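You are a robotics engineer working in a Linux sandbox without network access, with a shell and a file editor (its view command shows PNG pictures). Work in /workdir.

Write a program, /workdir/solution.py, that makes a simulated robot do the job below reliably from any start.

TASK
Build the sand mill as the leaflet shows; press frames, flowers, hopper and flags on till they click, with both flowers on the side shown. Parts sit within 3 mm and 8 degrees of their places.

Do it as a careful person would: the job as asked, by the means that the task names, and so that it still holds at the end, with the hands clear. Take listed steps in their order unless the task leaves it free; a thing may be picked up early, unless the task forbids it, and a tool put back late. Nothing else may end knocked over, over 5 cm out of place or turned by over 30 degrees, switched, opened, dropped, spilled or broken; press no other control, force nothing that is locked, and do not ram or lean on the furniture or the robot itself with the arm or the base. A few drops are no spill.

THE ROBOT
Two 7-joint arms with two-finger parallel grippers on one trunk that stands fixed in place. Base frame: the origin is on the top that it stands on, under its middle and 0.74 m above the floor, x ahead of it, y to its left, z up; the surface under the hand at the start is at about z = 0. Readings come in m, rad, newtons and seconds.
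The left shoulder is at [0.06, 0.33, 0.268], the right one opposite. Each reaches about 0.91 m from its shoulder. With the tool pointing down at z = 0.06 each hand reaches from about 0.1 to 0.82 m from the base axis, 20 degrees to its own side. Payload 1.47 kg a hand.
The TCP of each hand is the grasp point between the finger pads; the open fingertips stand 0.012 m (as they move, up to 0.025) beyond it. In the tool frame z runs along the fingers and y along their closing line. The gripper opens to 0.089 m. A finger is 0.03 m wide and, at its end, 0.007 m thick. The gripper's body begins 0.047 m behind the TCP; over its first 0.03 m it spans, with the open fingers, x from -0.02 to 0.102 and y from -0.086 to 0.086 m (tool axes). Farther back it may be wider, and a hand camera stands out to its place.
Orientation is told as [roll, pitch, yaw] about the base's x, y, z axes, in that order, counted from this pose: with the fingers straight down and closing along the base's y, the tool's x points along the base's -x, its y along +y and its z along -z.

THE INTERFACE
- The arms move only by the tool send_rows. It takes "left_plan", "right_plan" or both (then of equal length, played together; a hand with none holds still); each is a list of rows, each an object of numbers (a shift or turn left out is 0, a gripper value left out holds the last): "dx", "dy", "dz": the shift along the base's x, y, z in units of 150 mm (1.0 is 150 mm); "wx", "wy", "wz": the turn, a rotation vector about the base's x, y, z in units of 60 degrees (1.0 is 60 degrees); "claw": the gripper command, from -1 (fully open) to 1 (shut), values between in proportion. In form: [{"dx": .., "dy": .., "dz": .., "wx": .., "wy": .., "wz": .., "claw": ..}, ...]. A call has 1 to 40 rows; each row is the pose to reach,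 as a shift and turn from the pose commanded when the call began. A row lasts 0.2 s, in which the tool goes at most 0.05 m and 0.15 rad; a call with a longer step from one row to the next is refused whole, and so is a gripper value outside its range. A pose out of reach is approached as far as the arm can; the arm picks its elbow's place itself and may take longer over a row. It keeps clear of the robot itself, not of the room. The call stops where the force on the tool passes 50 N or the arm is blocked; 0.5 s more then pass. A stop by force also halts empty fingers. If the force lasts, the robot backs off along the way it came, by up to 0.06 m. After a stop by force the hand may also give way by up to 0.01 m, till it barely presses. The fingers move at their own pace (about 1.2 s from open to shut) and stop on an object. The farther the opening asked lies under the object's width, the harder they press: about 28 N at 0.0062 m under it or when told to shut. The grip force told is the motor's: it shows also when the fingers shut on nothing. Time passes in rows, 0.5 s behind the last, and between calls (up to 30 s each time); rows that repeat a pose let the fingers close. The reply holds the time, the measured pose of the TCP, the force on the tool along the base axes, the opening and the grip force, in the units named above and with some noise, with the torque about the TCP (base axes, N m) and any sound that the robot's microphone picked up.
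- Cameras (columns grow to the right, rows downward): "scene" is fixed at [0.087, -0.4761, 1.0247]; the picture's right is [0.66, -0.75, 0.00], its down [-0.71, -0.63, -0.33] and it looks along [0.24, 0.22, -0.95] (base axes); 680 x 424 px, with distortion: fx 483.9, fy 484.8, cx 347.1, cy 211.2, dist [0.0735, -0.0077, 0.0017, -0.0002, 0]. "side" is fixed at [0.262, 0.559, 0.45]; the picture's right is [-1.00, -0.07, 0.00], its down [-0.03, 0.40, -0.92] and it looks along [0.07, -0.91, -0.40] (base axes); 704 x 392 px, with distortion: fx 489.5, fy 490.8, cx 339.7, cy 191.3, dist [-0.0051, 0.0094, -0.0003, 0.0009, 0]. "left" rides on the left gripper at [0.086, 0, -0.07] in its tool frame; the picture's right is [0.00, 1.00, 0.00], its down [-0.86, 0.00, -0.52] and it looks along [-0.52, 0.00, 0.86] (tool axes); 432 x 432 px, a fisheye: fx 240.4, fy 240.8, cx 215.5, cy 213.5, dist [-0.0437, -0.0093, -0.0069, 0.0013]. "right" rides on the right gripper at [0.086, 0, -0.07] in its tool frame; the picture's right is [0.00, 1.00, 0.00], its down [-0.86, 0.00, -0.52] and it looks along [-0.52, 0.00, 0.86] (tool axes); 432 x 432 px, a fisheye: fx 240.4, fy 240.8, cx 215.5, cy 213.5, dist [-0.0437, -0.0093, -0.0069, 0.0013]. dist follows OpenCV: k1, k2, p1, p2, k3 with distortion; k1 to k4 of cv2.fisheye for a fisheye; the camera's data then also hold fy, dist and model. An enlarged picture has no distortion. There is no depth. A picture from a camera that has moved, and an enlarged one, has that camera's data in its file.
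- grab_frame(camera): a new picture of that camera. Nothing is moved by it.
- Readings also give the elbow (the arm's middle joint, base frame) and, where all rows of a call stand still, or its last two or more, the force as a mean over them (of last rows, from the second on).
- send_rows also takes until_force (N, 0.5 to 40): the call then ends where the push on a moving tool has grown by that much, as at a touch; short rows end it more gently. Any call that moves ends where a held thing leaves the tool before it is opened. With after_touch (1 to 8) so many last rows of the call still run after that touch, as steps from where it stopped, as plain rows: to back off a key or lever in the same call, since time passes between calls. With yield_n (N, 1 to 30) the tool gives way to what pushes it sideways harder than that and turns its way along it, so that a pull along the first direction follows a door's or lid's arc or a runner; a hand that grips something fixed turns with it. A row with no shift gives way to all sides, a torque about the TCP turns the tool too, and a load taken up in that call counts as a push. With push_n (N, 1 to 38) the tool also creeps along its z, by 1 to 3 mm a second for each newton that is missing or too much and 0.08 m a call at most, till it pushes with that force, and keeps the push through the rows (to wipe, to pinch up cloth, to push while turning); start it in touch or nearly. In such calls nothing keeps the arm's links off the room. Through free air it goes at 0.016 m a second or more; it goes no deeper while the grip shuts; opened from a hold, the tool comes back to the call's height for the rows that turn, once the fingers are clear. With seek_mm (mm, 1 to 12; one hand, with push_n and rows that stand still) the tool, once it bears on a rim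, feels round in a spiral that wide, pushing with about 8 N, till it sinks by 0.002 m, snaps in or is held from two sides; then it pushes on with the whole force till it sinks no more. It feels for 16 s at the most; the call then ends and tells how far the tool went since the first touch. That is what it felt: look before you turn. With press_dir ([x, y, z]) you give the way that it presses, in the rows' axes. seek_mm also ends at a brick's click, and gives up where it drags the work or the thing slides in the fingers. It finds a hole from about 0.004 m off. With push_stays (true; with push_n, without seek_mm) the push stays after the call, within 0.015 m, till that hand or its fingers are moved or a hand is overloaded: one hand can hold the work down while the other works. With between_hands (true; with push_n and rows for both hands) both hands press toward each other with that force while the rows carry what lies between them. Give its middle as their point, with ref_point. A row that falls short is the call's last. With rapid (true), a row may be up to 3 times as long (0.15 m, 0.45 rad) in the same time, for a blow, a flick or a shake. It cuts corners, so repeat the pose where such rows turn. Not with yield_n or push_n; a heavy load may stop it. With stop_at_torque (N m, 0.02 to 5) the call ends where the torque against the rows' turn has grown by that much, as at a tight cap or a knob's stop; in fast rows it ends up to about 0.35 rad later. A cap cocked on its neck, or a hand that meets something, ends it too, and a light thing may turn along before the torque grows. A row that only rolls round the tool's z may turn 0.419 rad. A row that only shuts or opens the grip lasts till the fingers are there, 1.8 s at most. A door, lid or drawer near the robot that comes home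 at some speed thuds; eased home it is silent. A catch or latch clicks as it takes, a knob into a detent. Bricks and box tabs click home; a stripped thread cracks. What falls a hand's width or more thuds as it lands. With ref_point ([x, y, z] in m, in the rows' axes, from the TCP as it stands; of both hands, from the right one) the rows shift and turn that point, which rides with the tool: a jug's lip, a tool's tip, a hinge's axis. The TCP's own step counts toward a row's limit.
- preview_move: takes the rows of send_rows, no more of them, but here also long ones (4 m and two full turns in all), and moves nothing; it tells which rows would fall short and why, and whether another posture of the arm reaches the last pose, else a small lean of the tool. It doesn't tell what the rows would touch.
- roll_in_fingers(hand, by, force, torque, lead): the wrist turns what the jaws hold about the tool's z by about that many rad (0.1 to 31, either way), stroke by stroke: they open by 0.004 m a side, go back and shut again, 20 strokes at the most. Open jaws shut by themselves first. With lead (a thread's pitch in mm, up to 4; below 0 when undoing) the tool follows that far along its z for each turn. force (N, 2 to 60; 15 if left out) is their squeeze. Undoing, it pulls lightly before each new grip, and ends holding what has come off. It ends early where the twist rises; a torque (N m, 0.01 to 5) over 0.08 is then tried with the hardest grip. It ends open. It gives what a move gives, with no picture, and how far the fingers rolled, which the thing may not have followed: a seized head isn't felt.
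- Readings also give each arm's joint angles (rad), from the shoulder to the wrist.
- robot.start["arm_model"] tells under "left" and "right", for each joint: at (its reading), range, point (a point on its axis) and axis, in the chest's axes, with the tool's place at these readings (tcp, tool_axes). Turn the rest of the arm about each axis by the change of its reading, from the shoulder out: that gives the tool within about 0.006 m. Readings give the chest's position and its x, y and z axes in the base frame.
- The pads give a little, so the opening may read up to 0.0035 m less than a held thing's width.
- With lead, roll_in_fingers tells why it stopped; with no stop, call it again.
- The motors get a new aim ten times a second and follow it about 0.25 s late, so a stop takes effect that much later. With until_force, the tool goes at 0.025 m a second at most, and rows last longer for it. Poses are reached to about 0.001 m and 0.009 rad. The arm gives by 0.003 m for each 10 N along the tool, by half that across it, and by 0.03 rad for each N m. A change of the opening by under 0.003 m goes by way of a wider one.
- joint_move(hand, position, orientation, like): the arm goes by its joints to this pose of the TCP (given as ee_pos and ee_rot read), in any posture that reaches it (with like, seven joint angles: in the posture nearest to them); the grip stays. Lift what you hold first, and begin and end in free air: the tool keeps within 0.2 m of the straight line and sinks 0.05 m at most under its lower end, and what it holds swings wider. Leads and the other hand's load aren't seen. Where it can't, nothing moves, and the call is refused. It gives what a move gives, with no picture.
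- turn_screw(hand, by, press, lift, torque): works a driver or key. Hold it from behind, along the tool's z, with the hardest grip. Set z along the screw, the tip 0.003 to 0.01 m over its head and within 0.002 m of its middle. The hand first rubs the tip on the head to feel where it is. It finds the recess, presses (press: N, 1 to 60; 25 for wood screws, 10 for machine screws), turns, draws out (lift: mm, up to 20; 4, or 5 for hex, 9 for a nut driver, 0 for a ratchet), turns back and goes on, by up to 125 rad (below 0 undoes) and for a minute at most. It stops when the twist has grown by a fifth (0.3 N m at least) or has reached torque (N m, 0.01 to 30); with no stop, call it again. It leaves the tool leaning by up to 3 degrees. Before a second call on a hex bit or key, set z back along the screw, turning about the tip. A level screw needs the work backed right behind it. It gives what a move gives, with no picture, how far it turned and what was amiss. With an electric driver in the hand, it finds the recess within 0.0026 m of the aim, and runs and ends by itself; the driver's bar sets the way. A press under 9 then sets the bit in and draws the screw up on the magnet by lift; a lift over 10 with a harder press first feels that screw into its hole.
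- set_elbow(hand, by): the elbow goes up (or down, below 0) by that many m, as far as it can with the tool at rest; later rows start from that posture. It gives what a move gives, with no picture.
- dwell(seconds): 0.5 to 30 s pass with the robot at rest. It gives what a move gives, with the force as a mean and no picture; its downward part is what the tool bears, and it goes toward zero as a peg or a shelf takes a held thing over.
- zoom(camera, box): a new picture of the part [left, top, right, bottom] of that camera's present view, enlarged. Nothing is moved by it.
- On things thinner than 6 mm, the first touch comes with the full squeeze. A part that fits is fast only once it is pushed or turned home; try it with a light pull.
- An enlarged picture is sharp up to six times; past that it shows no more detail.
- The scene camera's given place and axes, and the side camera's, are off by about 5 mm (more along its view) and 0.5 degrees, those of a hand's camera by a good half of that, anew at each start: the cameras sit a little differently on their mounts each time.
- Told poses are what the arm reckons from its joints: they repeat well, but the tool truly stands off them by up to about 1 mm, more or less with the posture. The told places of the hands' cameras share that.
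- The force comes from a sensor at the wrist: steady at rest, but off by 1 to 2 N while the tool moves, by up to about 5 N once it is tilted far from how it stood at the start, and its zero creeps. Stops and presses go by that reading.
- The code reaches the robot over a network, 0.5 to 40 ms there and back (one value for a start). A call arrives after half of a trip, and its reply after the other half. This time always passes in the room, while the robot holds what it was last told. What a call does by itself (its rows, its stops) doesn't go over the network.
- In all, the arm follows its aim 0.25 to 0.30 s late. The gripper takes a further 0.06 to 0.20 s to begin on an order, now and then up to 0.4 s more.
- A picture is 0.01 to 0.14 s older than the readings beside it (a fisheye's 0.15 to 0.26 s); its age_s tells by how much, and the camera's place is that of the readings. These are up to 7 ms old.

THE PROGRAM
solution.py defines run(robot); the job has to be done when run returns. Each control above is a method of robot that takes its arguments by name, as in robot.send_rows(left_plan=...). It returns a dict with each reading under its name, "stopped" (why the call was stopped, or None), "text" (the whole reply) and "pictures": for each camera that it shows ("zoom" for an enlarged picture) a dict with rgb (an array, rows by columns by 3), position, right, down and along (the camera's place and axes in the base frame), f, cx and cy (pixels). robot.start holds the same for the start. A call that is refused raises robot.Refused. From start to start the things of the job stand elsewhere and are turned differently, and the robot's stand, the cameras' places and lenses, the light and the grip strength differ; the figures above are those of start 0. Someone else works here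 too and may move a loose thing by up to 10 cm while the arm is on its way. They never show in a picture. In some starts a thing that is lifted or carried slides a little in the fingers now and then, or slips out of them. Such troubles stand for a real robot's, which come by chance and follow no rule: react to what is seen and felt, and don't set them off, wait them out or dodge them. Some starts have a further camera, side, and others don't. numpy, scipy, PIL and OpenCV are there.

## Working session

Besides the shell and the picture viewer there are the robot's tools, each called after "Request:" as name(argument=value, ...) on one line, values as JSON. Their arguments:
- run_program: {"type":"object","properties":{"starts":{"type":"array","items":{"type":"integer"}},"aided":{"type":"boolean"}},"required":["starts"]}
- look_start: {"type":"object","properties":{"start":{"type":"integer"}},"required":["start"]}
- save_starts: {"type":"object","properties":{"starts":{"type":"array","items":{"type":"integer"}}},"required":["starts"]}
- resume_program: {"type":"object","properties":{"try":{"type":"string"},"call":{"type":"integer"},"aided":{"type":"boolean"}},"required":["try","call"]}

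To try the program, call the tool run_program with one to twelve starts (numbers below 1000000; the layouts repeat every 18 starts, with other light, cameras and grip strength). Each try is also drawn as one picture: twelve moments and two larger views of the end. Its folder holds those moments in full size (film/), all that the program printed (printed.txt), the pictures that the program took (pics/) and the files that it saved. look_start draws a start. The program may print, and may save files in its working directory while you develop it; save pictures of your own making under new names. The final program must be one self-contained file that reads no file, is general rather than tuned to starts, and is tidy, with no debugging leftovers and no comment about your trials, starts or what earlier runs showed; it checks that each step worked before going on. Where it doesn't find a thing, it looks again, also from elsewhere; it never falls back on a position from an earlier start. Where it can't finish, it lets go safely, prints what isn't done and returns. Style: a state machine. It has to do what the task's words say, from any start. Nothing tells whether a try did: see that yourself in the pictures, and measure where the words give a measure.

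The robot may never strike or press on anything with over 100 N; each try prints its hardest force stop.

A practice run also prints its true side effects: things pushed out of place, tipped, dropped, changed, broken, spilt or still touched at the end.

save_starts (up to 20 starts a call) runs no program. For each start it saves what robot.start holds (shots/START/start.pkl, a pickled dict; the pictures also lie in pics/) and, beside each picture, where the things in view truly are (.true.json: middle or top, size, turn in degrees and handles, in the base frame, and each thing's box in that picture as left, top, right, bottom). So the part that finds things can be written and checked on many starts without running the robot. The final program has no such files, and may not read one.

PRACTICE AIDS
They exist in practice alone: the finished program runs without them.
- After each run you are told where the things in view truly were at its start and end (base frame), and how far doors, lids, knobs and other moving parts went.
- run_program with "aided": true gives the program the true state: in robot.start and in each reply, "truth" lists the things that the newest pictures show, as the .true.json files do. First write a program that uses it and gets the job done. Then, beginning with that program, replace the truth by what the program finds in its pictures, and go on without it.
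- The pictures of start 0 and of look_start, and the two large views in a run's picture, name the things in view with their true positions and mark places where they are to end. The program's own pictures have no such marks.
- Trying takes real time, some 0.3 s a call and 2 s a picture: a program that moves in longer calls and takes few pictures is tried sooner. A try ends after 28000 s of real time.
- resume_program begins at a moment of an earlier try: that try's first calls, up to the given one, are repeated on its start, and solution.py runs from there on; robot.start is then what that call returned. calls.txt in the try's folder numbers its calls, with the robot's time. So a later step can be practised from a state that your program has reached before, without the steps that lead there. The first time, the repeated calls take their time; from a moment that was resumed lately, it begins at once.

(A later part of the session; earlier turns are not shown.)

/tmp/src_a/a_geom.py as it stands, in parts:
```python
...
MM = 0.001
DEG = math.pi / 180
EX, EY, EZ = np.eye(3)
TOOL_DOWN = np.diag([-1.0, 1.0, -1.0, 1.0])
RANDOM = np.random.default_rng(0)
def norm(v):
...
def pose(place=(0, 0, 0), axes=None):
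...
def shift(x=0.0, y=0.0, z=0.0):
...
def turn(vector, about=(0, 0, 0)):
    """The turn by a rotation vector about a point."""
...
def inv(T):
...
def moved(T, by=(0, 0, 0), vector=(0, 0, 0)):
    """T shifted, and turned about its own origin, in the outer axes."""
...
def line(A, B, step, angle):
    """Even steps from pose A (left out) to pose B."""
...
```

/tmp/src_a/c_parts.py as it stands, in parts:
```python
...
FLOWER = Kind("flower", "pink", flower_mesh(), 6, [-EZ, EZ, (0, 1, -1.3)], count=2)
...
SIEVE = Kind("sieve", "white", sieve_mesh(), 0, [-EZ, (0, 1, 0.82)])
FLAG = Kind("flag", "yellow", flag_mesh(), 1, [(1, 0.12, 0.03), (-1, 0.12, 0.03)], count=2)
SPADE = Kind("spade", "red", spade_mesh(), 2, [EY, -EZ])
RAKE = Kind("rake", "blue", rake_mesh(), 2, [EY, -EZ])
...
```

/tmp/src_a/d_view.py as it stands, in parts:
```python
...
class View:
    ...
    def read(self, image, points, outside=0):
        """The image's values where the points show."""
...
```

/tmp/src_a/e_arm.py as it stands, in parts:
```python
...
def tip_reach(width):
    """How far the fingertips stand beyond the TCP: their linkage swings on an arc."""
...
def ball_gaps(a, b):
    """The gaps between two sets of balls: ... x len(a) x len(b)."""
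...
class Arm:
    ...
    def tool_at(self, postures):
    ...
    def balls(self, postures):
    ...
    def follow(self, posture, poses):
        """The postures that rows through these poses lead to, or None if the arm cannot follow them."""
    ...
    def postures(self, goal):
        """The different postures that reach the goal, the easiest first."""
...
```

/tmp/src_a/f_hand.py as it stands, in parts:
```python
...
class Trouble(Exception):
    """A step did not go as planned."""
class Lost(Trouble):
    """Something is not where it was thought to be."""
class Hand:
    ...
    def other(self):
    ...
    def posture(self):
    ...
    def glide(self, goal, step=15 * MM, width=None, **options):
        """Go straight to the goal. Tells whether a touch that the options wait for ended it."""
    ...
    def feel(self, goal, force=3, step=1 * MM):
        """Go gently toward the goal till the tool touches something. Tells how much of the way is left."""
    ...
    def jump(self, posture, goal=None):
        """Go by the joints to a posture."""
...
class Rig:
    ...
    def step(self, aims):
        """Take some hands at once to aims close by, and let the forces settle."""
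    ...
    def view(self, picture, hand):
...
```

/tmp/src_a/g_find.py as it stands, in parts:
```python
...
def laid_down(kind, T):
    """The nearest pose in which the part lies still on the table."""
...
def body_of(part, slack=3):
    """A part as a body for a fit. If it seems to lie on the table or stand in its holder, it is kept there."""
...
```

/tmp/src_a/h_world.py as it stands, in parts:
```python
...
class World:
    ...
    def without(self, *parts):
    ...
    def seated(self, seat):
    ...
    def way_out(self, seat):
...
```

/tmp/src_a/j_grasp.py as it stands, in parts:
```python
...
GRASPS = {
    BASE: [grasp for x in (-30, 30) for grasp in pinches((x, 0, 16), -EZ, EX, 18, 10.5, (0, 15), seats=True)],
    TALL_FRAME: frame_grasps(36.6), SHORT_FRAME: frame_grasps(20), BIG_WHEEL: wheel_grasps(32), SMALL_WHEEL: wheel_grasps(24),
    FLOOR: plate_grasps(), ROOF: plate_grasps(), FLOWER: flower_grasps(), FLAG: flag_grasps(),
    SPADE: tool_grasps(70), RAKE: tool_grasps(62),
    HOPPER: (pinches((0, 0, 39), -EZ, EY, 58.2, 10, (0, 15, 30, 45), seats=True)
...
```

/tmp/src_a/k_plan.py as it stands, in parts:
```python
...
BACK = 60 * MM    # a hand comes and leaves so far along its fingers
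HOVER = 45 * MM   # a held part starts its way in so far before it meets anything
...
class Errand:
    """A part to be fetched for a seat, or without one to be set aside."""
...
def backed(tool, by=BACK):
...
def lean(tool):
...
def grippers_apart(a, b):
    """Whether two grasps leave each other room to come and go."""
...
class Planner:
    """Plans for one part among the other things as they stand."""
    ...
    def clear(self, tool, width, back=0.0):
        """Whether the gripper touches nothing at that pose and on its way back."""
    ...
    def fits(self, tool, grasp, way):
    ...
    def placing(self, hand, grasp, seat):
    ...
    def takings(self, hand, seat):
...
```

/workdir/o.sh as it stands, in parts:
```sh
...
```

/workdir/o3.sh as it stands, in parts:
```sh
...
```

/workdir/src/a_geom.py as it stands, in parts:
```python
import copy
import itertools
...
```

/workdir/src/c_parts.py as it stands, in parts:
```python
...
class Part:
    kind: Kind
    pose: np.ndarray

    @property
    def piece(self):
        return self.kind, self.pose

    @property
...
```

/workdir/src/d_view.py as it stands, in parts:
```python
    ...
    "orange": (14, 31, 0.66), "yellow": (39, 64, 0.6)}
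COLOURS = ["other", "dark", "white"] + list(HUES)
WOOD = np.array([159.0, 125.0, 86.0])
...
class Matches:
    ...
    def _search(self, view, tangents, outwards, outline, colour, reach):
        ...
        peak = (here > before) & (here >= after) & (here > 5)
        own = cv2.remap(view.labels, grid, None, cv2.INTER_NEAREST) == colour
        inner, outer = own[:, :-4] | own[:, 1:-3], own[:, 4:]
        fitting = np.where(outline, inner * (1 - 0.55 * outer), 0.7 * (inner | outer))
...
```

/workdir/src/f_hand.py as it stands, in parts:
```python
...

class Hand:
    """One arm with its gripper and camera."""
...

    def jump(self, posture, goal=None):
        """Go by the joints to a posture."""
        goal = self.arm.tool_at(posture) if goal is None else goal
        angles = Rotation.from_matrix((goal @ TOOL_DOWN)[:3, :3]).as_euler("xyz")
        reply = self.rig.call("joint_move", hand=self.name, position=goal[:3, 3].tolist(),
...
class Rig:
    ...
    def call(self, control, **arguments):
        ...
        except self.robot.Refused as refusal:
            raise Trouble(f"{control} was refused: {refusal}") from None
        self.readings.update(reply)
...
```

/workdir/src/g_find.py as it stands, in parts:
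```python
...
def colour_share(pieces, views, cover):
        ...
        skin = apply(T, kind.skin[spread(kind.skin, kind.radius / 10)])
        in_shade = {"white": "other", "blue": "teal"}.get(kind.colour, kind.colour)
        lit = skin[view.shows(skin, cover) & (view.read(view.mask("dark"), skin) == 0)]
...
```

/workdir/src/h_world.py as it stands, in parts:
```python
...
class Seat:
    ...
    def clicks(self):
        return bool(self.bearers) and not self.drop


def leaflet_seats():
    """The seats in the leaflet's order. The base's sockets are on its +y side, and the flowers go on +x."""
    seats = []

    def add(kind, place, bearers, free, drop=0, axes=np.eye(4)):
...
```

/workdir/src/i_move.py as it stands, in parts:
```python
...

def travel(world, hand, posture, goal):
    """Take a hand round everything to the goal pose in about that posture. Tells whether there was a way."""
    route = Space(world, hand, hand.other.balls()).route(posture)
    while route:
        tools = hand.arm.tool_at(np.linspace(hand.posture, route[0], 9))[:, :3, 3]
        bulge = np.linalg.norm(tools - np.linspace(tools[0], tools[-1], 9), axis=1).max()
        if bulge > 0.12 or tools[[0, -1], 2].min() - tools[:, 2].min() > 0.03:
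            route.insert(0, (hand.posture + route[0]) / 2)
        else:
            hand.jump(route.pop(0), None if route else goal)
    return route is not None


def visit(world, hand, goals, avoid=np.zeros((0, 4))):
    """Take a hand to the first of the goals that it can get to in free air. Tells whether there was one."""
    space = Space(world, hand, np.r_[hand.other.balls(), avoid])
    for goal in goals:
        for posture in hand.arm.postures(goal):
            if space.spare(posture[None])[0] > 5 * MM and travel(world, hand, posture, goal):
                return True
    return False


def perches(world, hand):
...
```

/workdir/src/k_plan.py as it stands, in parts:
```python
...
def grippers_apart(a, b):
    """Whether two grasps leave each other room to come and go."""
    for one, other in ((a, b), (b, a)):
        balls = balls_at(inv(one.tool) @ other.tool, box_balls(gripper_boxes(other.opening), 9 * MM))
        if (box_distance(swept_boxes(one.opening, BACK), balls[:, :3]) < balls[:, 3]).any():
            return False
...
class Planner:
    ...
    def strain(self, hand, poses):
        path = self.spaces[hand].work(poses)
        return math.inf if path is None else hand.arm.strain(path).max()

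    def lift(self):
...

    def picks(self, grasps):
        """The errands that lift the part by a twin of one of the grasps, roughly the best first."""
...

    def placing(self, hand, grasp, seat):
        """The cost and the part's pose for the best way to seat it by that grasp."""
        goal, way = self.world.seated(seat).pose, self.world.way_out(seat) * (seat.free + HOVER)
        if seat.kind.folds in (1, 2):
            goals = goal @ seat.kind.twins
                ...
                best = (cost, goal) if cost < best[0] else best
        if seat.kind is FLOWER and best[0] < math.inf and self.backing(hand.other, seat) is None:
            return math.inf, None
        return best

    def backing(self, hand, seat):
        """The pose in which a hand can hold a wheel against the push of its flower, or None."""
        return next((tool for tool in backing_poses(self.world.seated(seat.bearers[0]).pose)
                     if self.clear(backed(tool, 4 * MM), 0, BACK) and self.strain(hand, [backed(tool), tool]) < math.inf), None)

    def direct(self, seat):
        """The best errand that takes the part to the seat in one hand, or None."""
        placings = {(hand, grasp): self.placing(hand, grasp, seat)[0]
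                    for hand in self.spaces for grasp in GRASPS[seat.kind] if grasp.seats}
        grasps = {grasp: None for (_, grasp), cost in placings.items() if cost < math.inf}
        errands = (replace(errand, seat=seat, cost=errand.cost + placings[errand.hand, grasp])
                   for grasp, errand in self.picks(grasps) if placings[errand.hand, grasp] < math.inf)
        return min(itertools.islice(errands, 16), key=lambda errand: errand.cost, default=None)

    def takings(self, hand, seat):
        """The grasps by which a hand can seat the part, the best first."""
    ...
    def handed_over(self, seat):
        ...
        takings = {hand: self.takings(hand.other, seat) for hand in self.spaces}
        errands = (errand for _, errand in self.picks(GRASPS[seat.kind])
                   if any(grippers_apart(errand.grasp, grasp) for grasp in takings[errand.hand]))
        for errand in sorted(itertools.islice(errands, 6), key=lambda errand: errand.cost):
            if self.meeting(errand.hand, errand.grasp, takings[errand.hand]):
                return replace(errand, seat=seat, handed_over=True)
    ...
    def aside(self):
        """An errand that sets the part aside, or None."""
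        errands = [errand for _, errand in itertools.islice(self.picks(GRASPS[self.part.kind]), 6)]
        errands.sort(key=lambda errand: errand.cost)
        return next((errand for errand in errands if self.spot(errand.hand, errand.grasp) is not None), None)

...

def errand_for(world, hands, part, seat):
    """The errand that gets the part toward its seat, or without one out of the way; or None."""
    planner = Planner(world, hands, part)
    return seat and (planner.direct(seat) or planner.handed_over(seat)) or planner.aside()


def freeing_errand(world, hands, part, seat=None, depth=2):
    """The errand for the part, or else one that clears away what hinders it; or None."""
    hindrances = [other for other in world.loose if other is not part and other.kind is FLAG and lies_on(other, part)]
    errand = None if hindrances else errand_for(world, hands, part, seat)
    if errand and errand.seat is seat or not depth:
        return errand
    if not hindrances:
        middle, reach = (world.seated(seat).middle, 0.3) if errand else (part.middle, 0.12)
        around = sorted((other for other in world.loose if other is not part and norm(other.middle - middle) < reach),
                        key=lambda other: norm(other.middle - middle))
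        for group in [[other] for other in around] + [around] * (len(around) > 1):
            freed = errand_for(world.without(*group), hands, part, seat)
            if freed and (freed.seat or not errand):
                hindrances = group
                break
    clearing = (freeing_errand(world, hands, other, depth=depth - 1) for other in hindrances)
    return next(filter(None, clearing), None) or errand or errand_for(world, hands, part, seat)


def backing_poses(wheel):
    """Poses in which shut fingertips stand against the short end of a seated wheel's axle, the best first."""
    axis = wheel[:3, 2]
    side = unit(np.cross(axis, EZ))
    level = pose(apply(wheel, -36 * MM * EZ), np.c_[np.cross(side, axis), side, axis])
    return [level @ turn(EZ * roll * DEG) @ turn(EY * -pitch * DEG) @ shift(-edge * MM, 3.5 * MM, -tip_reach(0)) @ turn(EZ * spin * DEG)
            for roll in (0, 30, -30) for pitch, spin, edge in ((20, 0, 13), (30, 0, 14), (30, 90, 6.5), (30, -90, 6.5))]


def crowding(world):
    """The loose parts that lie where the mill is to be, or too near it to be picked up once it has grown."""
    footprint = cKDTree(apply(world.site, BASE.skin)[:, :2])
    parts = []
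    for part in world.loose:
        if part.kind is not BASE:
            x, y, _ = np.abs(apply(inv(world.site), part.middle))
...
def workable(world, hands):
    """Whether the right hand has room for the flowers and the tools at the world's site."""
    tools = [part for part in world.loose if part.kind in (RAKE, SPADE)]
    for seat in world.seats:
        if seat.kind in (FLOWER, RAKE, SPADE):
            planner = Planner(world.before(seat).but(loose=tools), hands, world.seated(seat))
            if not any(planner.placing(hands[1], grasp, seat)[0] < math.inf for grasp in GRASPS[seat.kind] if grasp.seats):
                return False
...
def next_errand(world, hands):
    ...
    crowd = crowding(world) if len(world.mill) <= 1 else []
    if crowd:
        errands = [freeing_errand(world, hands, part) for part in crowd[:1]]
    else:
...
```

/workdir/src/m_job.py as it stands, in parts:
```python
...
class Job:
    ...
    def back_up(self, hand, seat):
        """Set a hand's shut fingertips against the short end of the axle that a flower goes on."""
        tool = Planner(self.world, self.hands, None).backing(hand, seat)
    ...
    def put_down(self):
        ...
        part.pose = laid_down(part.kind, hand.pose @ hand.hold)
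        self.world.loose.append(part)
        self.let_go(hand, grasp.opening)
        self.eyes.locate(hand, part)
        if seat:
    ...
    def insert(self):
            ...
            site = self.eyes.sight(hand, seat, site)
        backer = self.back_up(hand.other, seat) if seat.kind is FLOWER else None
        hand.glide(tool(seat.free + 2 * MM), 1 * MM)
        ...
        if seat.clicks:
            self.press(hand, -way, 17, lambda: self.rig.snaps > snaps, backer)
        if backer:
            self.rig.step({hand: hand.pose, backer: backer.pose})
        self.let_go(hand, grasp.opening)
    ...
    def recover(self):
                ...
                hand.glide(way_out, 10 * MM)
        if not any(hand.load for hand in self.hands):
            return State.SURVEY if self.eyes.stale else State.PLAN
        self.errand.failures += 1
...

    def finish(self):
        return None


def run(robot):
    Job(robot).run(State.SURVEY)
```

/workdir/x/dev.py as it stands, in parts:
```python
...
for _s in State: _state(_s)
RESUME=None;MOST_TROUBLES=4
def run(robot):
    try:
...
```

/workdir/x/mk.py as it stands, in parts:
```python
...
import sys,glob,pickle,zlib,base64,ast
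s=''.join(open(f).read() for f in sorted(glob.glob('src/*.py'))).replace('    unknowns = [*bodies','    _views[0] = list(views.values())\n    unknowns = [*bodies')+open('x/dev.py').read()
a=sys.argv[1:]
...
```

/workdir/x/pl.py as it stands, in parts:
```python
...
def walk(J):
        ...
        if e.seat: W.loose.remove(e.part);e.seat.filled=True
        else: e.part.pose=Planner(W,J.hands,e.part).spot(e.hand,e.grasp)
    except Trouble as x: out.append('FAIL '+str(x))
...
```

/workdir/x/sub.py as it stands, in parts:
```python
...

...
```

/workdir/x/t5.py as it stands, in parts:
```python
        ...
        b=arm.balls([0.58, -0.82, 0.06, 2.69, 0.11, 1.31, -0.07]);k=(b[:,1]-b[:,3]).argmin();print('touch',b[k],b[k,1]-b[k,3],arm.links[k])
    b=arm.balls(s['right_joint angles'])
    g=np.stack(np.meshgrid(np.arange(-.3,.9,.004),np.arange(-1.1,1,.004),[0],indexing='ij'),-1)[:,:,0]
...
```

View /workdir/m0.png

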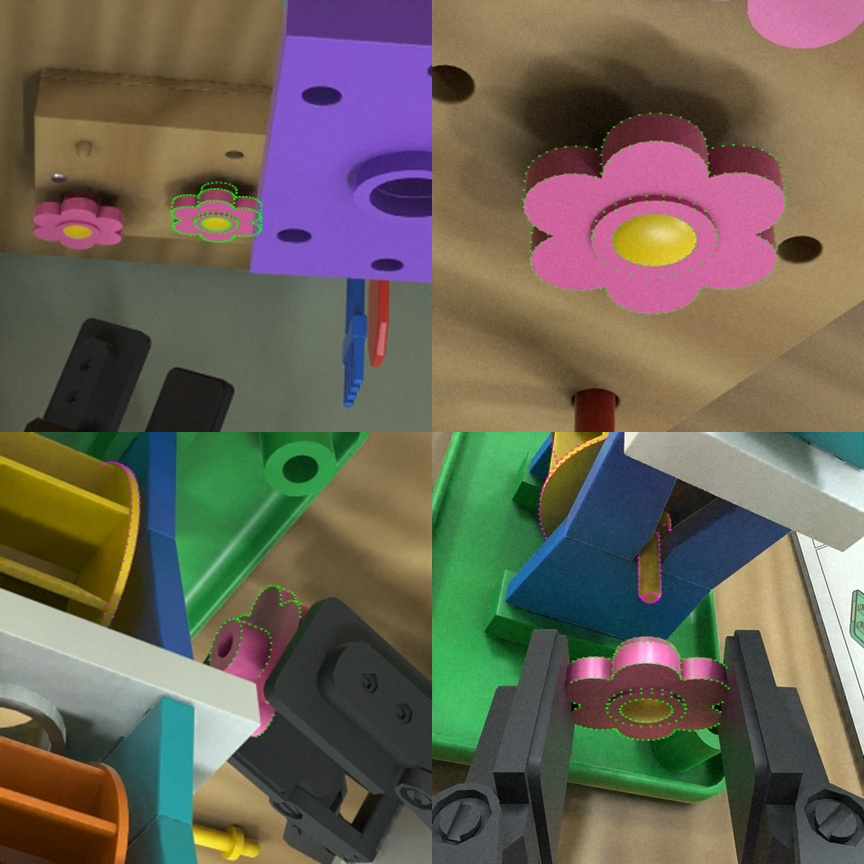

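```bash
cd /workdir && export OMP_NUM_THREADS=1 && cat > /tmp/a.py <<'EOF'
exec(open('/workdir/x/ld.py').read())
def rep(J,hand,q1):
    S=Space(J.world,hand,hand.other.balls())
    print('now',hand.posture,'goal',q1,'other',hand.other.posture)
    r=S.route(q1);print('route',r and len(r))
    for q in np.linspace(hand.posture,r[0],6):
        A=hand.balls(q[None]);links=np.r_[hand.arm.links,np.full(len(A)-len(hand.arm.links),7)]
        G=ball_gaps(A[links>=2],hand.other.balls())
        print('  ',P3(hand.arm.tool_at(q)@TOOL_DOWN),{k:v for k,v in why(S,q[None],False).items() if v[0]<25},'other %d'%(G.min()*1000))
J=load('035_start11',341);h=J.errand.hand;seat=J.errand.seat;W=J.world
goal=Planner(W,J.hands,h.load).placing(h,J.errand.grasp,seat)[1];tool=lambda o:moved(goal,W.way_out(seat)*o)@inv(h.hold)
p=Space(W,h).work([tool(.055),tool(0),backed(tool(0))])
J.rig.readings['right_joint angles']=[-0.04,-0.11,0.18,2.60,0.18,1.20,-0.29];rep(J,h,p[0])
J=load('035_start2',290,'RECOVER');h=J.errand.hand;W=J.world;tool=J.errand.part.pose@J.errand.grasp.tool
p=Space(W,h).work([backed(tool),tool]);rep(J,h,p[0])
print(h.arm.limits.T)
EOF
timeout 100 python3 /tmp/a.py | cut -c1-250 | head -40
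cat > /tmp/c.py <<'EOF'
import cv2,numpy as np
im=cv2.imread('m0.png');im=cv2.GaussianBlur(im,(0,0),1.5);H=cv2.cvtColor(im.astype(np.float32)/255,cv2.COLOR_BGR2HSV)
for p in [(600,690),(690,690),(650,675),(650,125),(570,157),(595,410),(600,200),(250,690),(354,330),(520,520),(570,490),(650,560)]: print(p,H[p[1],p[0]].round(2))
EOF
python3 /tmp/c.py
```

```text
now [-0.04 -0.11  0.18  2.6   0.18  1.2  -0.29] goal [-0.252  0.231 -0.002  2.812  1.412  1.284  2.693] other [ 0.949 -0.052  0.037  2.012 -0.003  1.178 -0.524]
route 1
   (281.4 -265.9 90.4 | -15.5 -28.5 -158.2) {} other 75
   (258.4 -233.9 78.1 | -0.3 -42.4 149.3) {'things': (21, 65)} other 99
   (252.4 -203.2 73.9 | 35.1 -42.1 84.7) {'ground': (19, 66), 'things': (10, 66)} other 125
   (263.0 -180.2 72.9 | 60.0 -18.3 35.3) {'ground': (17, 21), 'things': (22, 69)} other 151
   (286.3 -170.2 70.4 | 67.6 16.8 2.3) {'ground': (15, 21), 'things': (11, 24)} other 156
   (316.2 -176.7 62.7 | 59.3 54.5 -32.9) {'ground': (12, 69), 'things': (10, 69)} other 147
now [ 0.915  0.049  0.037  2.005 -0.065  1.087  0.555] goal [ 1.358  0.732 -0.     1.391 -0.     1.02  -0.201] other [-0.049 -0.506  0.002  2.182  0.318  1.567  1.243]
route 1
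   (349.5 56.3 221.0 | 2.7 1.7 -155.5) {} other 125
   (334.2 111.9 204.4 | 2.1 0.9 -142.5) {'things': (24, 16)} other 65
   (311.0 165.5 182.7 | 1.5 0.4 -129.6) {'avoid': (13, 70)} other 33
   (279.8 215.5 156.1 | 0.9 0.1 -116.6) {'avoid': (5, 17)} other 25
   (241.2 260.3 125.2 | 0.4 -0.1 -103.6) {'avoid': (20, 17)} other 40
   (195.7 298.5 90.3 | 0.0 -0.1 -90.6) {'things': (17, 16), 'avoid': (-8, 29)} other 11
[[-3.054 -2.025 -3.054 -0.052 -3.054 -1.658 -3.054]
 [ 3.054  2.059  3.054  3.159  3.054  3.107  3.054]]
(600, 690) [358.54   0.44   0.36]
(690, 690) [5.   0.42 0.34]
(650, 675) [348.21   0.5    0.44]
(650, 125) [3.5094e+02 5.9000e-01 3.5000e-01]
(570, 157) [3.504e+02 5.600e-01 3.500e-01]
(595, 410) [11.    0.88  0.27]
(600, 200) [327.96   0.51   0.8 ]
(250, 690) [85.26  0.09  0.81]
(354, 330) [218.57   0.71   0.54]
(520, 520) [135.22   0.61   0.43]
(570, 490) [56.4   0.67  0.29]
(650, 560) [49.46  0.77  0.38]
```

```bash
cd /workdir && sh o3.sh 035_start11 '== 57 PICK' '== 102' | grep -v joint_move | sed -n '8,60p'
```

```text
   #66 left (394.8 139.7 213.3 | -0.2 -0.2 179.9) F[-0.2, -0.1, 0.1] w8.0/28
== 66 INSERT clicks 0
   #70 left (313.0 -24.6 114.2 | -0.2 -0.1 -176.9) F[-0.3, 0.1, 0.2] w8.0/28
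  fit2 blue frame s 0.74 c 0.89 n 391 v2 (312.9 -24.5 41.0 | 0.2 0.0 2.9) moved [0.2 -0.0 0.2 | 0.2 -0.1 -0.1]
  fit2 base s 0.73 c 0.96 n 1455 v2 (315.3 -54.8 -0.0 | 0.1 0.1 -87.0) moved [0.4 -0.8 -0.1 | 0.0 -0.0 -0.1]
  HOLD (0.1 0.1 73.5 | -179.9 0.1 0.2)
   #74 left (313.1 -24.8 103.7 | -0.2 -0.1 -176.9) F[-0.2, 0.0, 0.2] w8.0/28
  fit3 blue frame s 0.74 c 0.94 n 391 v2 (313.5 -24.9 30.2 | 0.3 -0.0 2.8) moved [0.5 -0.2 -0.0 | -0.1 -0.0 -0.0]
  fit3 base s 0.71 c 0.97 n 1378 v2 (315.7 -54.8 -0.2 | 0.1 0.1 -87.0) moved [0.3 -0.0 -0.1 | 0.0 -0.0 0.0]
  HOLD (0.5 0.3 73.6 | -179.8 0.1 0.3)
   #78 left (313.6 -25.2 101.3 | -0.2 -0.1 -176.9) F[-0.2, 0.1, 0.0] w8.0/28
   #79 u3 left (313.6 -24.7 96.9 | -0.1 -0.1 -176.9) F[0.0, 0.0, 0.7] w8.0/28 STOP
!! INSERT: the blue frame caught on its way in
== 79 RECOVER clicks 0
   #80 left (314.2 -24.4 144.2 | -0.1 -0.1 -176.9) F[0.1, -0.1, 0.2] w8.0/28
== 80 INSERT clicks 0
   #82 left (312.8 -23.9 114.4 | -0.1 -0.1 -176.9) F[-0.3, 0.1, -0.3] w8.0/28
  fit4 blue frame s 0.73 c 0.89 n 398 v2 (313.6 -23.8 35.0 | 0.3 -0.7 2.9) moved [0.4 0.1 -5.8 | 0.0 -0.7 0.0]
  fit4 base s 0.72 c 0.97 n 1454 v2 (315.5 -54.4 -0.1 | 0.1 0.1 -87.0) moved [0.6 -0.3 -0.2 | 0.0 -0.0 -0.0]
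  HOLD (1.1 0.2 79.6 | -179.9 0.8 0.2)
   #86 left (314.3 -24.5 109.6 | 0.0 -0.8 -176.9) F[-0.2, -0.4, 0.2] w8.0/28
  fit5 blue frame s 0.73 c 0.91 n 397 v2 (313.6 -24.6 30.1 | 0.1 0.0 2.9) moved [-0.7 0.0 0.1 | -0.0 -0.0 0.0]
  fit5 base s 0.70 c 0.98 n 1372 v2 (315.3 -54.3 -0.3 | 0.1 0.1 -87.0) moved [-0.2 0.1 -0.1 | 0.0 -0.0 -0.0]
  HOLD (0.6 0.1 79.6 | -179.9 0.8 0.2)
   #90 left (313.8 -24.4 107.5 | 0.0 -0.8 -176.9) F[-0.2, 0.0, 0.3] w8.0/28
   #91 u3 left (313.7 -24.2 96.8 | 0.0 -0.8 -176.9) F[-0.1, -0.2, 0.2] w8.0/28
   #93 left (313.9 -24.5 96.7 | 0.1 -0.7 -176.9) F[-0.2, -0.3, 1.8] w8.0/28
   #94 left (313.8 -23.7 96.6 | 0.2 -0.7 -176.9) F[-0.5, -0.5, 4.6] w8.0/28
   #95 left (313.8 -24.0 96.5 | -0.1 -0.7 -176.9) F[-0.6, -0.8, 8.7] w8.0/28
   #96 left (314.0 -24.1 95.7 | 0.0 -0.7 -176.9) F[0.1, -0.3, 12.5] w8.0/28 heard: snap
   #97 left (314.5 -24.1 95.7 | 0.0 -0.8 -176.9) F[-0.1, -0.1, 0.5] w25.3/0
   #98 left (314.6 -23.8 106.1 | 0.0 -0.8 -176.9) F[-0.4, 0.1, 0.5] w25.3/0
   #99 left (314.8 -24.0 156.1 | 0.0 -0.8 -176.9) F[-0.1, -0.3, 0.5] w25.3/0
== 99 INSPECT clicks 1
  fit6 blue frame s 0.71 c 0.89 n 534 v2 (313.6 -23.9 15.9 | 0.1 -0.0 2.9) moved [0.3 0.2 -0.3 | -0.0 0.0 -0.2]
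  fit6 base s 0.67 c 0.99 n 1284 v2 (314.7 -53.7 0.1 | 0.1 0.1 -87.0) moved [-0.2 0.3 0.0 | 0.0 -0.0 -0.0]
  CHECK blue frame 0.6 mm 0.1 deg (-29.8 0.4 15.7 | -0.0 0.0 89.9)
== 102 PLAN clicks 1
```

```bash
cd /workdir && export OMP_NUM_THREADS=1 && cat > /tmp/e.py <<'EOF'
exec(open('x/sub.py').read())
# shade colours
sub('d','''COLOURS = ["other"''','''SHADES = {"white": "other", "blue": "teal", "pink": "red"}   # what some colours turn into out of the light
COLOURS = ["other"''')
sub('g','''        in_shade = {"white": "other", "blue": "teal"}.get(kind.colour, kind.colour)''','''        in_shade = SHADES.get(kind.colour, kind.colour)''')
sub('d','''        own = cv2.remap(view.labels, grid, None, cv2.INTER_NEAREST) == colour
''','''        labels = cv2.remap(view.labels, grid, None, cv2.INTER_NEAREST)
        own = (labels == colour) | (labels == COLOURS.index("red")) & (colour == COLOURS.index("pink"))
''')
# refusals
sub('f','''class Hand:''','''class Refusal(Trouble):
    """The robot would not do as it was told."""


class Hand:''')
sub('f','raise Trouble(f"{control} was refused','raise Refusal(f"{control} was refused')
between('i','def travel(','def visit(','''def travel(world, hand, posture, goal):
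    """Take a hand round everything to the goal pose in about that posture. Tells whether there was a way."""
    space = Space(world, hand, hand.other.balls())
    route = space.route(posture)
    while route:
        tools = hand.arm.tool_at(np.linspace(hand.posture, route[0], 9))
        places = tools[:, :3, 3]
        bulge = np.linalg.norm(places - np.linspace(places[0], places[-1], 9), axis=1).max()
        if bulge > 0.12 or places[[0, -1], 2].min() - places[:, 2].min() > 0.03:
            route.insert(0, (hand.posture + route[0]) / 2)
            continue
        tools[-1] = tools[-1] if route[1:] else goal
        try:
            hand.jump(route.pop(0), tools[-1])
        except Refusal:
            if space.path(hand.posture, tools, allowance=8 * MM) is None:
                return False
            for tool in tools[1:]:
                hand.glide(tool, 25 * MM)
    return route is not None


''')
sub('f','''    def jump(self, posture, goal=None):
        """Go by the joints to a posture."""
        goal = self.arm.tool_at(posture) if goal is None else goal
''','''    def jump(self, posture, goal):
        """Go by the joints to the goal, in about that posture."""
''')
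# planner
sub('c','''    pose: np.ndarray

    @property
    def piece''','''    pose: np.ndarray
    setbacks: int = 0   # how often fetching it has gone wrong
    asides: int = 0     # how often it has been set aside

    @property
    def piece''')
sub('k','''        path = self.spaces[hand].work(poses)
        return math.inf if path is None else hand.arm.strain(path).max()
''','''        """How awkward and how tight a way through the poses is for a hand."""
        space = self.spaces[hand]
        path = space.work(poses)
        if path is None:
            return math.inf
        return hand.arm.strain(path).max() + max(0, 0.8 - space.spare(path, at_work=True).min() / (20 * MM))
''')
between('k','    def picks(self','    def placing(','''    def picks(self, grasps, useful=lambda hand, grasp, twin: True):
        """The grasps, and the errands that lift the part by a useful twin of them, roughly the best first."""
        lift = self.lift()
        twins = [(grasp.cost + 1.5 * lean(self.part.pose @ twin.tool) ** 2 + 0.05 * RANDOM.random(), twin, grasp)
                 for grasp in grasps for twin in grasp.twins(self.part)]
        for cost, twin, grasp in sorted(twins, key=lambda entry: entry[0]):
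            tool = self.part.pose @ twin.tool
            if lean(tool) < 65 * DEG and self.fits(tool, twin, lift):
                for hand in (hand for hand in self.spaces if useful(hand, grasp, twin)):
                    strain = self.strain(hand, [backed(tool), tool, moved(tool, lift)])
                    if strain < math.inf:
                        yield grasp, Errand(self.part, hand, twin, cost=cost + strain + self.part.setbacks * RANDOM.random())

''')
sub('k','''        goal, way = self.world.seated(seat).pose, self.world.way_out(seat) * (seat.free + HOVER)
''','''        if seat.backed and (seat.local[0, 3] * hand.arm.mirror < 0 or self.backing(hand.other, seat) is None):
            return math.inf, None
        goal, way = self.world.seated(seat).pose, self.world.way_out(seat) * (seat.free + HOVER)
''')
between('k','''        if seat.kind is FLOWER and best[0]''','''    def takings(''','''        return best

    def backing(self, hand, seat):
        """The pose in which a hand can hold the mill against the push on a seat, or None."""
        return next((tool for tool in backing_poses(self.world.site, seat)
                     if self.clear(backed(tool, 4 * MM), 0, BACK) and self.strain(hand, [backed(tool), tool]) < math.inf), None)

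    def direct(self, seat):
        """The best errand that takes the part to the seat in one hand, or None."""
        placings = {(hand, grasp): self.placing(hand, grasp, seat)[0]
                    for hand in self.spaces for grasp in GRASPS[seat.kind] if grasp.seats}
        picks = self.picks([grasp for grasp in GRASPS[seat.kind] if grasp.seats],
                           lambda hand, grasp, twin: placings[hand, grasp] < math.inf)
        errands = (replace(errand, seat=seat, cost=errand.cost + placings[errand.hand, grasp]) for grasp, errand in picks)
        return min(itertools.islice(errands, 16), key=lambda errand: errand.cost, default=None)

''')
sub('k','''        errands = (errand for _, errand in self.picks(GRASPS[seat.kind])
                   if any(grippers_apart(errand.grasp, grasp) for grasp in takings[errand.hand]))
        for errand in sorted(itertools.islice(errands, 6), key=lambda errand: errand.cost):
''','''        picks = self.picks(GRASPS[seat.kind], lambda hand, _, twin: any(grippers_apart(twin, grasp) for grasp in takings[hand]))
        for errand in sorted((errand for _, errand in itertools.islice(picks, 6)), key=lambda errand: errand.cost):
''')
sub('k','''    """Whether two grasps leave each other room to come and go."""
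''','''    """Whether two grasps leave each other room to come and go."""
    if a.tool[:3, 2] @ b.tool[:3, 2] > 0.75:
        return False
''')
between('k','def errand_for(','def crowding(','''def errand_for(world, hands, part, seat):
    """The errand that gets the part to its seat, or else to a free place from where it may get there; or None."""
    planner = Planner(world, hands, part)
    if seat and not any(planner.takings(hand, seat) for hand in hands):
        return None
    return seat and (planner.direct(seat) or planner.handed_over(seat)) or planner.aside()


def freeing_errand(world, hands, part, seat=None, depth=2):
    """The errand for the part, or else one that clears away what hinders it; or None."""
    hindrances = [other for other in world.loose if other is not part and other.kind is FLAG and lies_on(other, part)]
    errand = None if hindrances else errand_for(world, hands, part, seat)
    if errand or not depth:
        return errand
    if not hindrances:
        def distance(other):
            return min(norm(other.middle - part.middle), 0.4 * norm(other.middle - world.seated(seat).middle) if seat else 1)

        around = sorted((other for other in world.loose if other is not part and distance(other) < 0.12), key=distance)
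        groups = [[other] for other in around] + [around] * (len(around) > 1)
        hindrances = next((group for group in groups if errand_for(world.without(*group), hands, part, seat)), [])
    clearing = (freeing_errand(world, hands, other, depth=depth - 1) for other in hindrances)
    return next(filter(None, clearing), None) or errand_for(world, hands, part, seat)


def backing_poses(site, seat):
    """Poses in which shut fingertips hold the mill against the push on a seat, the best first.

    For a flower they stand against the short end of its axle, for a flag just over the roof's other end.
    """
    x, _, z = seat.local[:3, 3]
    if seat.kind is FLOWER:
        touch = pose((-36 * MM, 0, z), np.c_[EZ, -EY, EX])
        stances, aside = ((20, 0, 13), (30, 0, 14), (30, 90, 6.5), (30, -90, 6.5)), 3.5
    else:
        end = -np.sign(x)
        touch = pose((46 * MM * end, -25 * MM, z + 0.8 * MM), np.c_[EX * end, -EY * end, -EZ])
        stances, aside = ((40, 90, 7), (40, -90, 7), (30, 90, 7), (30, -90, 7)), 0
    return [site @ touch @ turn(EZ * roll * DEG) @ turn(EY * -pitch * DEG) @ shift(-edge * MM, aside * MM, -tip_reach(0))
            @ turn(EZ * spin * DEG) for roll in (0, 30, -30) for pitch, spin, edge in stances]


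''')
sub('k','''        """An errand that sets the part aside, or None."""
''','''        """An errand that sets the part aside, or None."""
        if self.part.asides > 2 or self.part.in_holder and self.part.kind is not FLOWER:
            return None
''')
between('k','''    if crowd:
        errands =''',None,'''    wanted = [(part, None) for part in crowd] or [(part, seat) for part in world.loose if part.kind is seat.kind]
    for depth in (0, 2):
        errands = [errand for part, goal in wanted if (errand := freeing_errand(world, hands, part, goal, depth))]
        if errands:
            return min(errands, key=lambda errand: (errand.seat is None, errand.handed_over, errand.cost))
    raise Lost(f"no way was found to fetch the {seat.kind.name}")


''')
sub('k','''    """Whether the right hand has room for the flowers and the tools at the world's site."""''','''    """Whether the hands have room for the flowers, the tools and the flags at the world's site."""''')
sub('k','''        if seat.kind in (FLOWER, RAKE, SPADE):''','''        if seat.kind in (FLOWER, RAKE, SPADE, FLAG):''')
sub('k','''            if not any(planner.placing(hands[1], grasp, seat)[0] < math.inf for grasp in GRASPS[seat.kind] if grasp.seats):''',
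'''            if not any(planner.placing(hand, grasp, seat)[0] < math.inf for hand in hands[seat.kind is not FLAG:]
                       for grasp in GRASPS[seat.kind] if grasp.seats):''')
sub('h','''        return bool(self.bearers) and not self.drop
''','''        return bool(self.bearers) and not self.drop

    @property
    def backed(self):
        """Whether pressing the part in would shove or tip the mill, were it not for the other hand."""
        return self.kind in (FLOWER, FLAG)
''')
# job
sub('m','''        """Set a hand's shut fingertips against the short end of the axle that a flower goes on."""''','''        """Set a hand's shut fingertips where they hold the mill against the push on a seat."""''')
sub('m','if seat.kind is FLOWER else None','if seat.backed else None')
sub('m','''self.press(hand, -way, 17, lambda: self.rig.snaps > snaps, backer)''','''self.press(hand, -way, 17, lambda: self.rig.snaps > snaps, backer if seat.kind is FLOWER else None)''')
sub('m','''        if backer:
            self.rig.step({hand''','''        if seat.kind is FLOWER:
            self.rig.step({hand''')
sub('m','''        self.world.loose.append(part)
        self.let_go(hand, grasp.opening)
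''','''        part.asides += 1
        self.world.loose.append(part)
        self.let_go(hand, grasp.opening)
''')
sub('m','''        if not any(hand.load for hand in self.hands):
            return State.SURVEY if''','''        if self.errand:
            self.errand.part.setbacks += 1
        if not any(hand.load for hand in self.hands):
            return State.SURVEY if''')
between('m','    def finish(self','def run(robot)','''    def finish(self):
        """Lay down what is still held, take the hands clear and tell what is left undone."""
        for hand in self.hands:
            with contextlib.suppress(Trouble):
                if hand.exit is not None:
                    self.leave(hand)
                if hand.load:
                    self.errand.seat = None
                    self.put_down()
            with contextlib.suppress(Trouble):
                if hand.load:
                    hand.feel(moved(hand.aim, -hand.aim[2, 3] * EZ), step=5 * MM)
                    self.let_go(hand, hand.width + 10 * MM)
                if self.world.site is not None:
                    visit(self.world, hand, perches(self.world, hand))
        for seat in self.world.open_seats:
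            print(f"Not done: the {seat.kind.name} is not in its place")
        if self.open_joints():
            print(f"Not done: {self.open_joints()} of the joints did not click")
        return None


''')
sub('a','import copy','import contextlib\nimport copy')
sub('x/pl.py',"else: e.part.pose=","else: e.part.asides+=1;e.part.pose=")
sub('x/dev.py','MOST_TROUBLES=4','MOST_TROUBLES=6')
EOF
python3 /tmp/e.py && python3 x/mk.py && (timeout 150 python3 x/pl.py 033_start11 > /tmp/p1.txt 2>&1 & timeout 150 python3 x/pl.py 033_start2 > /tmp/p2.txt 2>&1; wait); cat /tmp/p1.txt /tmp/p2.txt
```

```text
033_start11 site (314.9 -54.2 0.0 | 0.0 -0.0 -87.0) base (314.9 -54.2 0.0 | 0.0 -0.0 -87.0) 2s
  blue:l(0°,0.1,3s)  blue:l(0°,0.1,2s)  yellow:r(15°,0.4,0s)  floor:l(0°,0.1,3s)  teal:l(0°,0.1,3s)  teal:r(0°,0.2,2s)  orange:r(0°,0.2,0s)  roof:l(0°,0.1,3s)  flower:r(19°,5.1,3s)  flower:r(40°,5.9,1s)  rake:r(14°,1.5,2s)  spade:r(24°,2.3,2s)  hopper:r(0°,0.1,11s)  flag:l>HO(1°,0.4,3s)  flag:r>HO(18°,1.9,2s)  sieve:r(0°,0.1,7s) 
033_start2 site (300.0 11.4 0.0 | 0.0 0.0 -90.0) base (257.2 11.4 0.0 | -0.0 -0.0 3.2) 4s
  base:r(0°,0.1,1s)  blue:l(0°,0.1,4s)  blue:l(0°,0.3,2s)  yellow:r(0°,0.1,0s)  floor:l(15°,2.4,5s)  teal:l(0°,0.1,4s)  teal:r(0°,0.2,2s)  orange:r(15°,0.3,0s)  roof:l(0°,0.2,4s)  flower:r(30°,5.8,5s)  flower:l>ASIDE(20°,0.7,3s)  flower:r(19°,5.6,1s)  rake:r(14°,2.0,2s)  spade:l(24°,2.6,2s)  hopper:l(0°,0.0,12s)  flag:r>ASIDE(0°,0.9,6s)  flag:l>HO(1°,0.7,5s)  FAIL no way was found to fetch the flag
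```

```bash
cd /workdir && export OMP_NUM_THREADS=1 && cat > /tmp/a.py <<'EOF'
exec(open('/workdir/x/ld.py').read())
for run in ('033_start2','035_start2'):
  J=load(run);W=J.world;print(W.low,W.high)
  W.loose=[p for p in W.loose if p.kind in(FLAG,SIEVE)]
  for s in W.seats[:14]: s.filled=True
  for part in W.loose[1:]:
    P=Planner(W,J.hands,part);print(P3(part.pose),P3(laid_down(FLAG,part.pose)),P3(body_of(part).pose),[(e.hand.name,round(e.cost,1)) for g,e in itertools.islice(P.picks(GRASPS[FLAG]),4)])
EOF
timeout 100 python3 /tmp/a.py | cut -c1-350 | head -40
```

```text
[-0.124 -0.482] [0.692 1.096]
(171.6 -441.1 6.8 | -160.7 87.7 -59.1) (171.4 -441.2 5.6 | -104.0 82.9 -2.5) (171.6 -441.1 6.8 | -160.7 87.7 -59.1) []
(477.5 -363.1 3.0 | -100.0 -86.2 9.6) (477.5 -363.0 5.6 | -104.0 -82.9 13.6) (477.5 -363.1 3.0 | -100.0 -86.2 9.6) [('right', np.float64(0.9)), ('right', np.float64(1.0)), ('right', np.float64(1.3)), ('right', np.float64(1.3))]
[-0.124 -0.482] [0.692 1.096]
(171.3 -441.4 6.4 | -109.4 85.8 -7.9) (171.2 -441.4 5.6 | -104.0 82.9 -2.6) (171.3 -441.4 6.4 | -109.4 85.8 -7.9) []
(474.4 -360.4 8.2 | -94.9 -86.0 4.6) (474.5 -360.4 5.6 | -104.0 -82.9 13.7) (474.4 -360.4 8.2 | -94.9 -86.0 4.6) [('right', np.float64(0.2)), ('right', np.float64(0.2)), ('right', np.float64(0.4)), ('right', np.float64(0.5))]
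```

```bash
cd /workdir && export OMP_NUM_THREADS=1 && cat >> x/ld.py <<'EOF'
def bestpick(J,part,n=4):
    P=Planner(J.world,J.hands,part);lift=P.lift();out=[];nf=0
    for g in GRASPS[part.kind]:
        for t in g.twins(part):
            T=part.pose@t.tool
            if lean(T)<65*DEG and P.fits(T,t,lift):
                nf+=1
                if nf<400:
                  for h in J.hands:
                    S=P.spaces[h];poses=[backed(T),T,moved(T,lift)]
                    for q in S.arm.postures(poses[0]):
                        if S.spare(q[None],True)[0]>-.03:
                            p=S.arm.follow(q,[X for A,B in zip(poses,poses[1:]) for X in line(A,B,.03,.2)])
                            if p is not None: out.append((S.spare(p,True).min(),h.name,P3(T@TOOL_DOWN),p[0].round(2).tolist(),{k:v for k,v in why(S,p,True).items() if v[0]<3}))
    print(part.kind.name,P3(part.pose),'fitting',nf)
    for hn in('left','right'):
        for o in sorted([o for o in out if o[1]==hn],key=lambda o:-o[0])[:n]: print('  ',*o[1:])
EOF
cat > /tmp/a.py <<'EOF'
exec(open('/workdir/x/ld.py').read())
J=load('035_start2');W=J.world
W.loose=[p for p in W.loose if p.kind in(FLAG,SIEVE)]
for s in W.seats[:14]: s.filled=True
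bestpick(J,W.loose[1])
EOF
timeout 200 python3 /tmp/a.py | cut -c1-250 | head -40
```

```text
flag (171.3 -441.4 6.4 | -109.4 85.8 -7.9) fitting 32
   left (165.8 -413.9 31.3 | 0.0 -21.4 -78.6) [1.04, 0.9, 0.56, 1.37, -0.7, 0.67, -2.69] {'avoid': (-23, 17)}
   left (165.8 -413.9 31.3 | 0.0 -21.4 -78.6) [1.04, 0.9, 0.56, 1.37, -0.7, 0.67, -2.69] {'avoid': (-23, 17)}
   left (165.8 -413.9 30.3 | 0.0 -21.4 -78.6) [1.04, 0.9, 0.56, 1.37, -0.7, 0.67, -2.69] {'avoid': (-23, 17)}
   left (165.8 -413.9 30.3 | 0.0 -21.4 -78.6) [1.04, 0.9, 0.56, 1.37, -0.7, 0.67, -2.69] {'avoid': (-23, 17)}
```

```bash
cd /workdir
python3 x/mk.py
```

```text
(no output)
```

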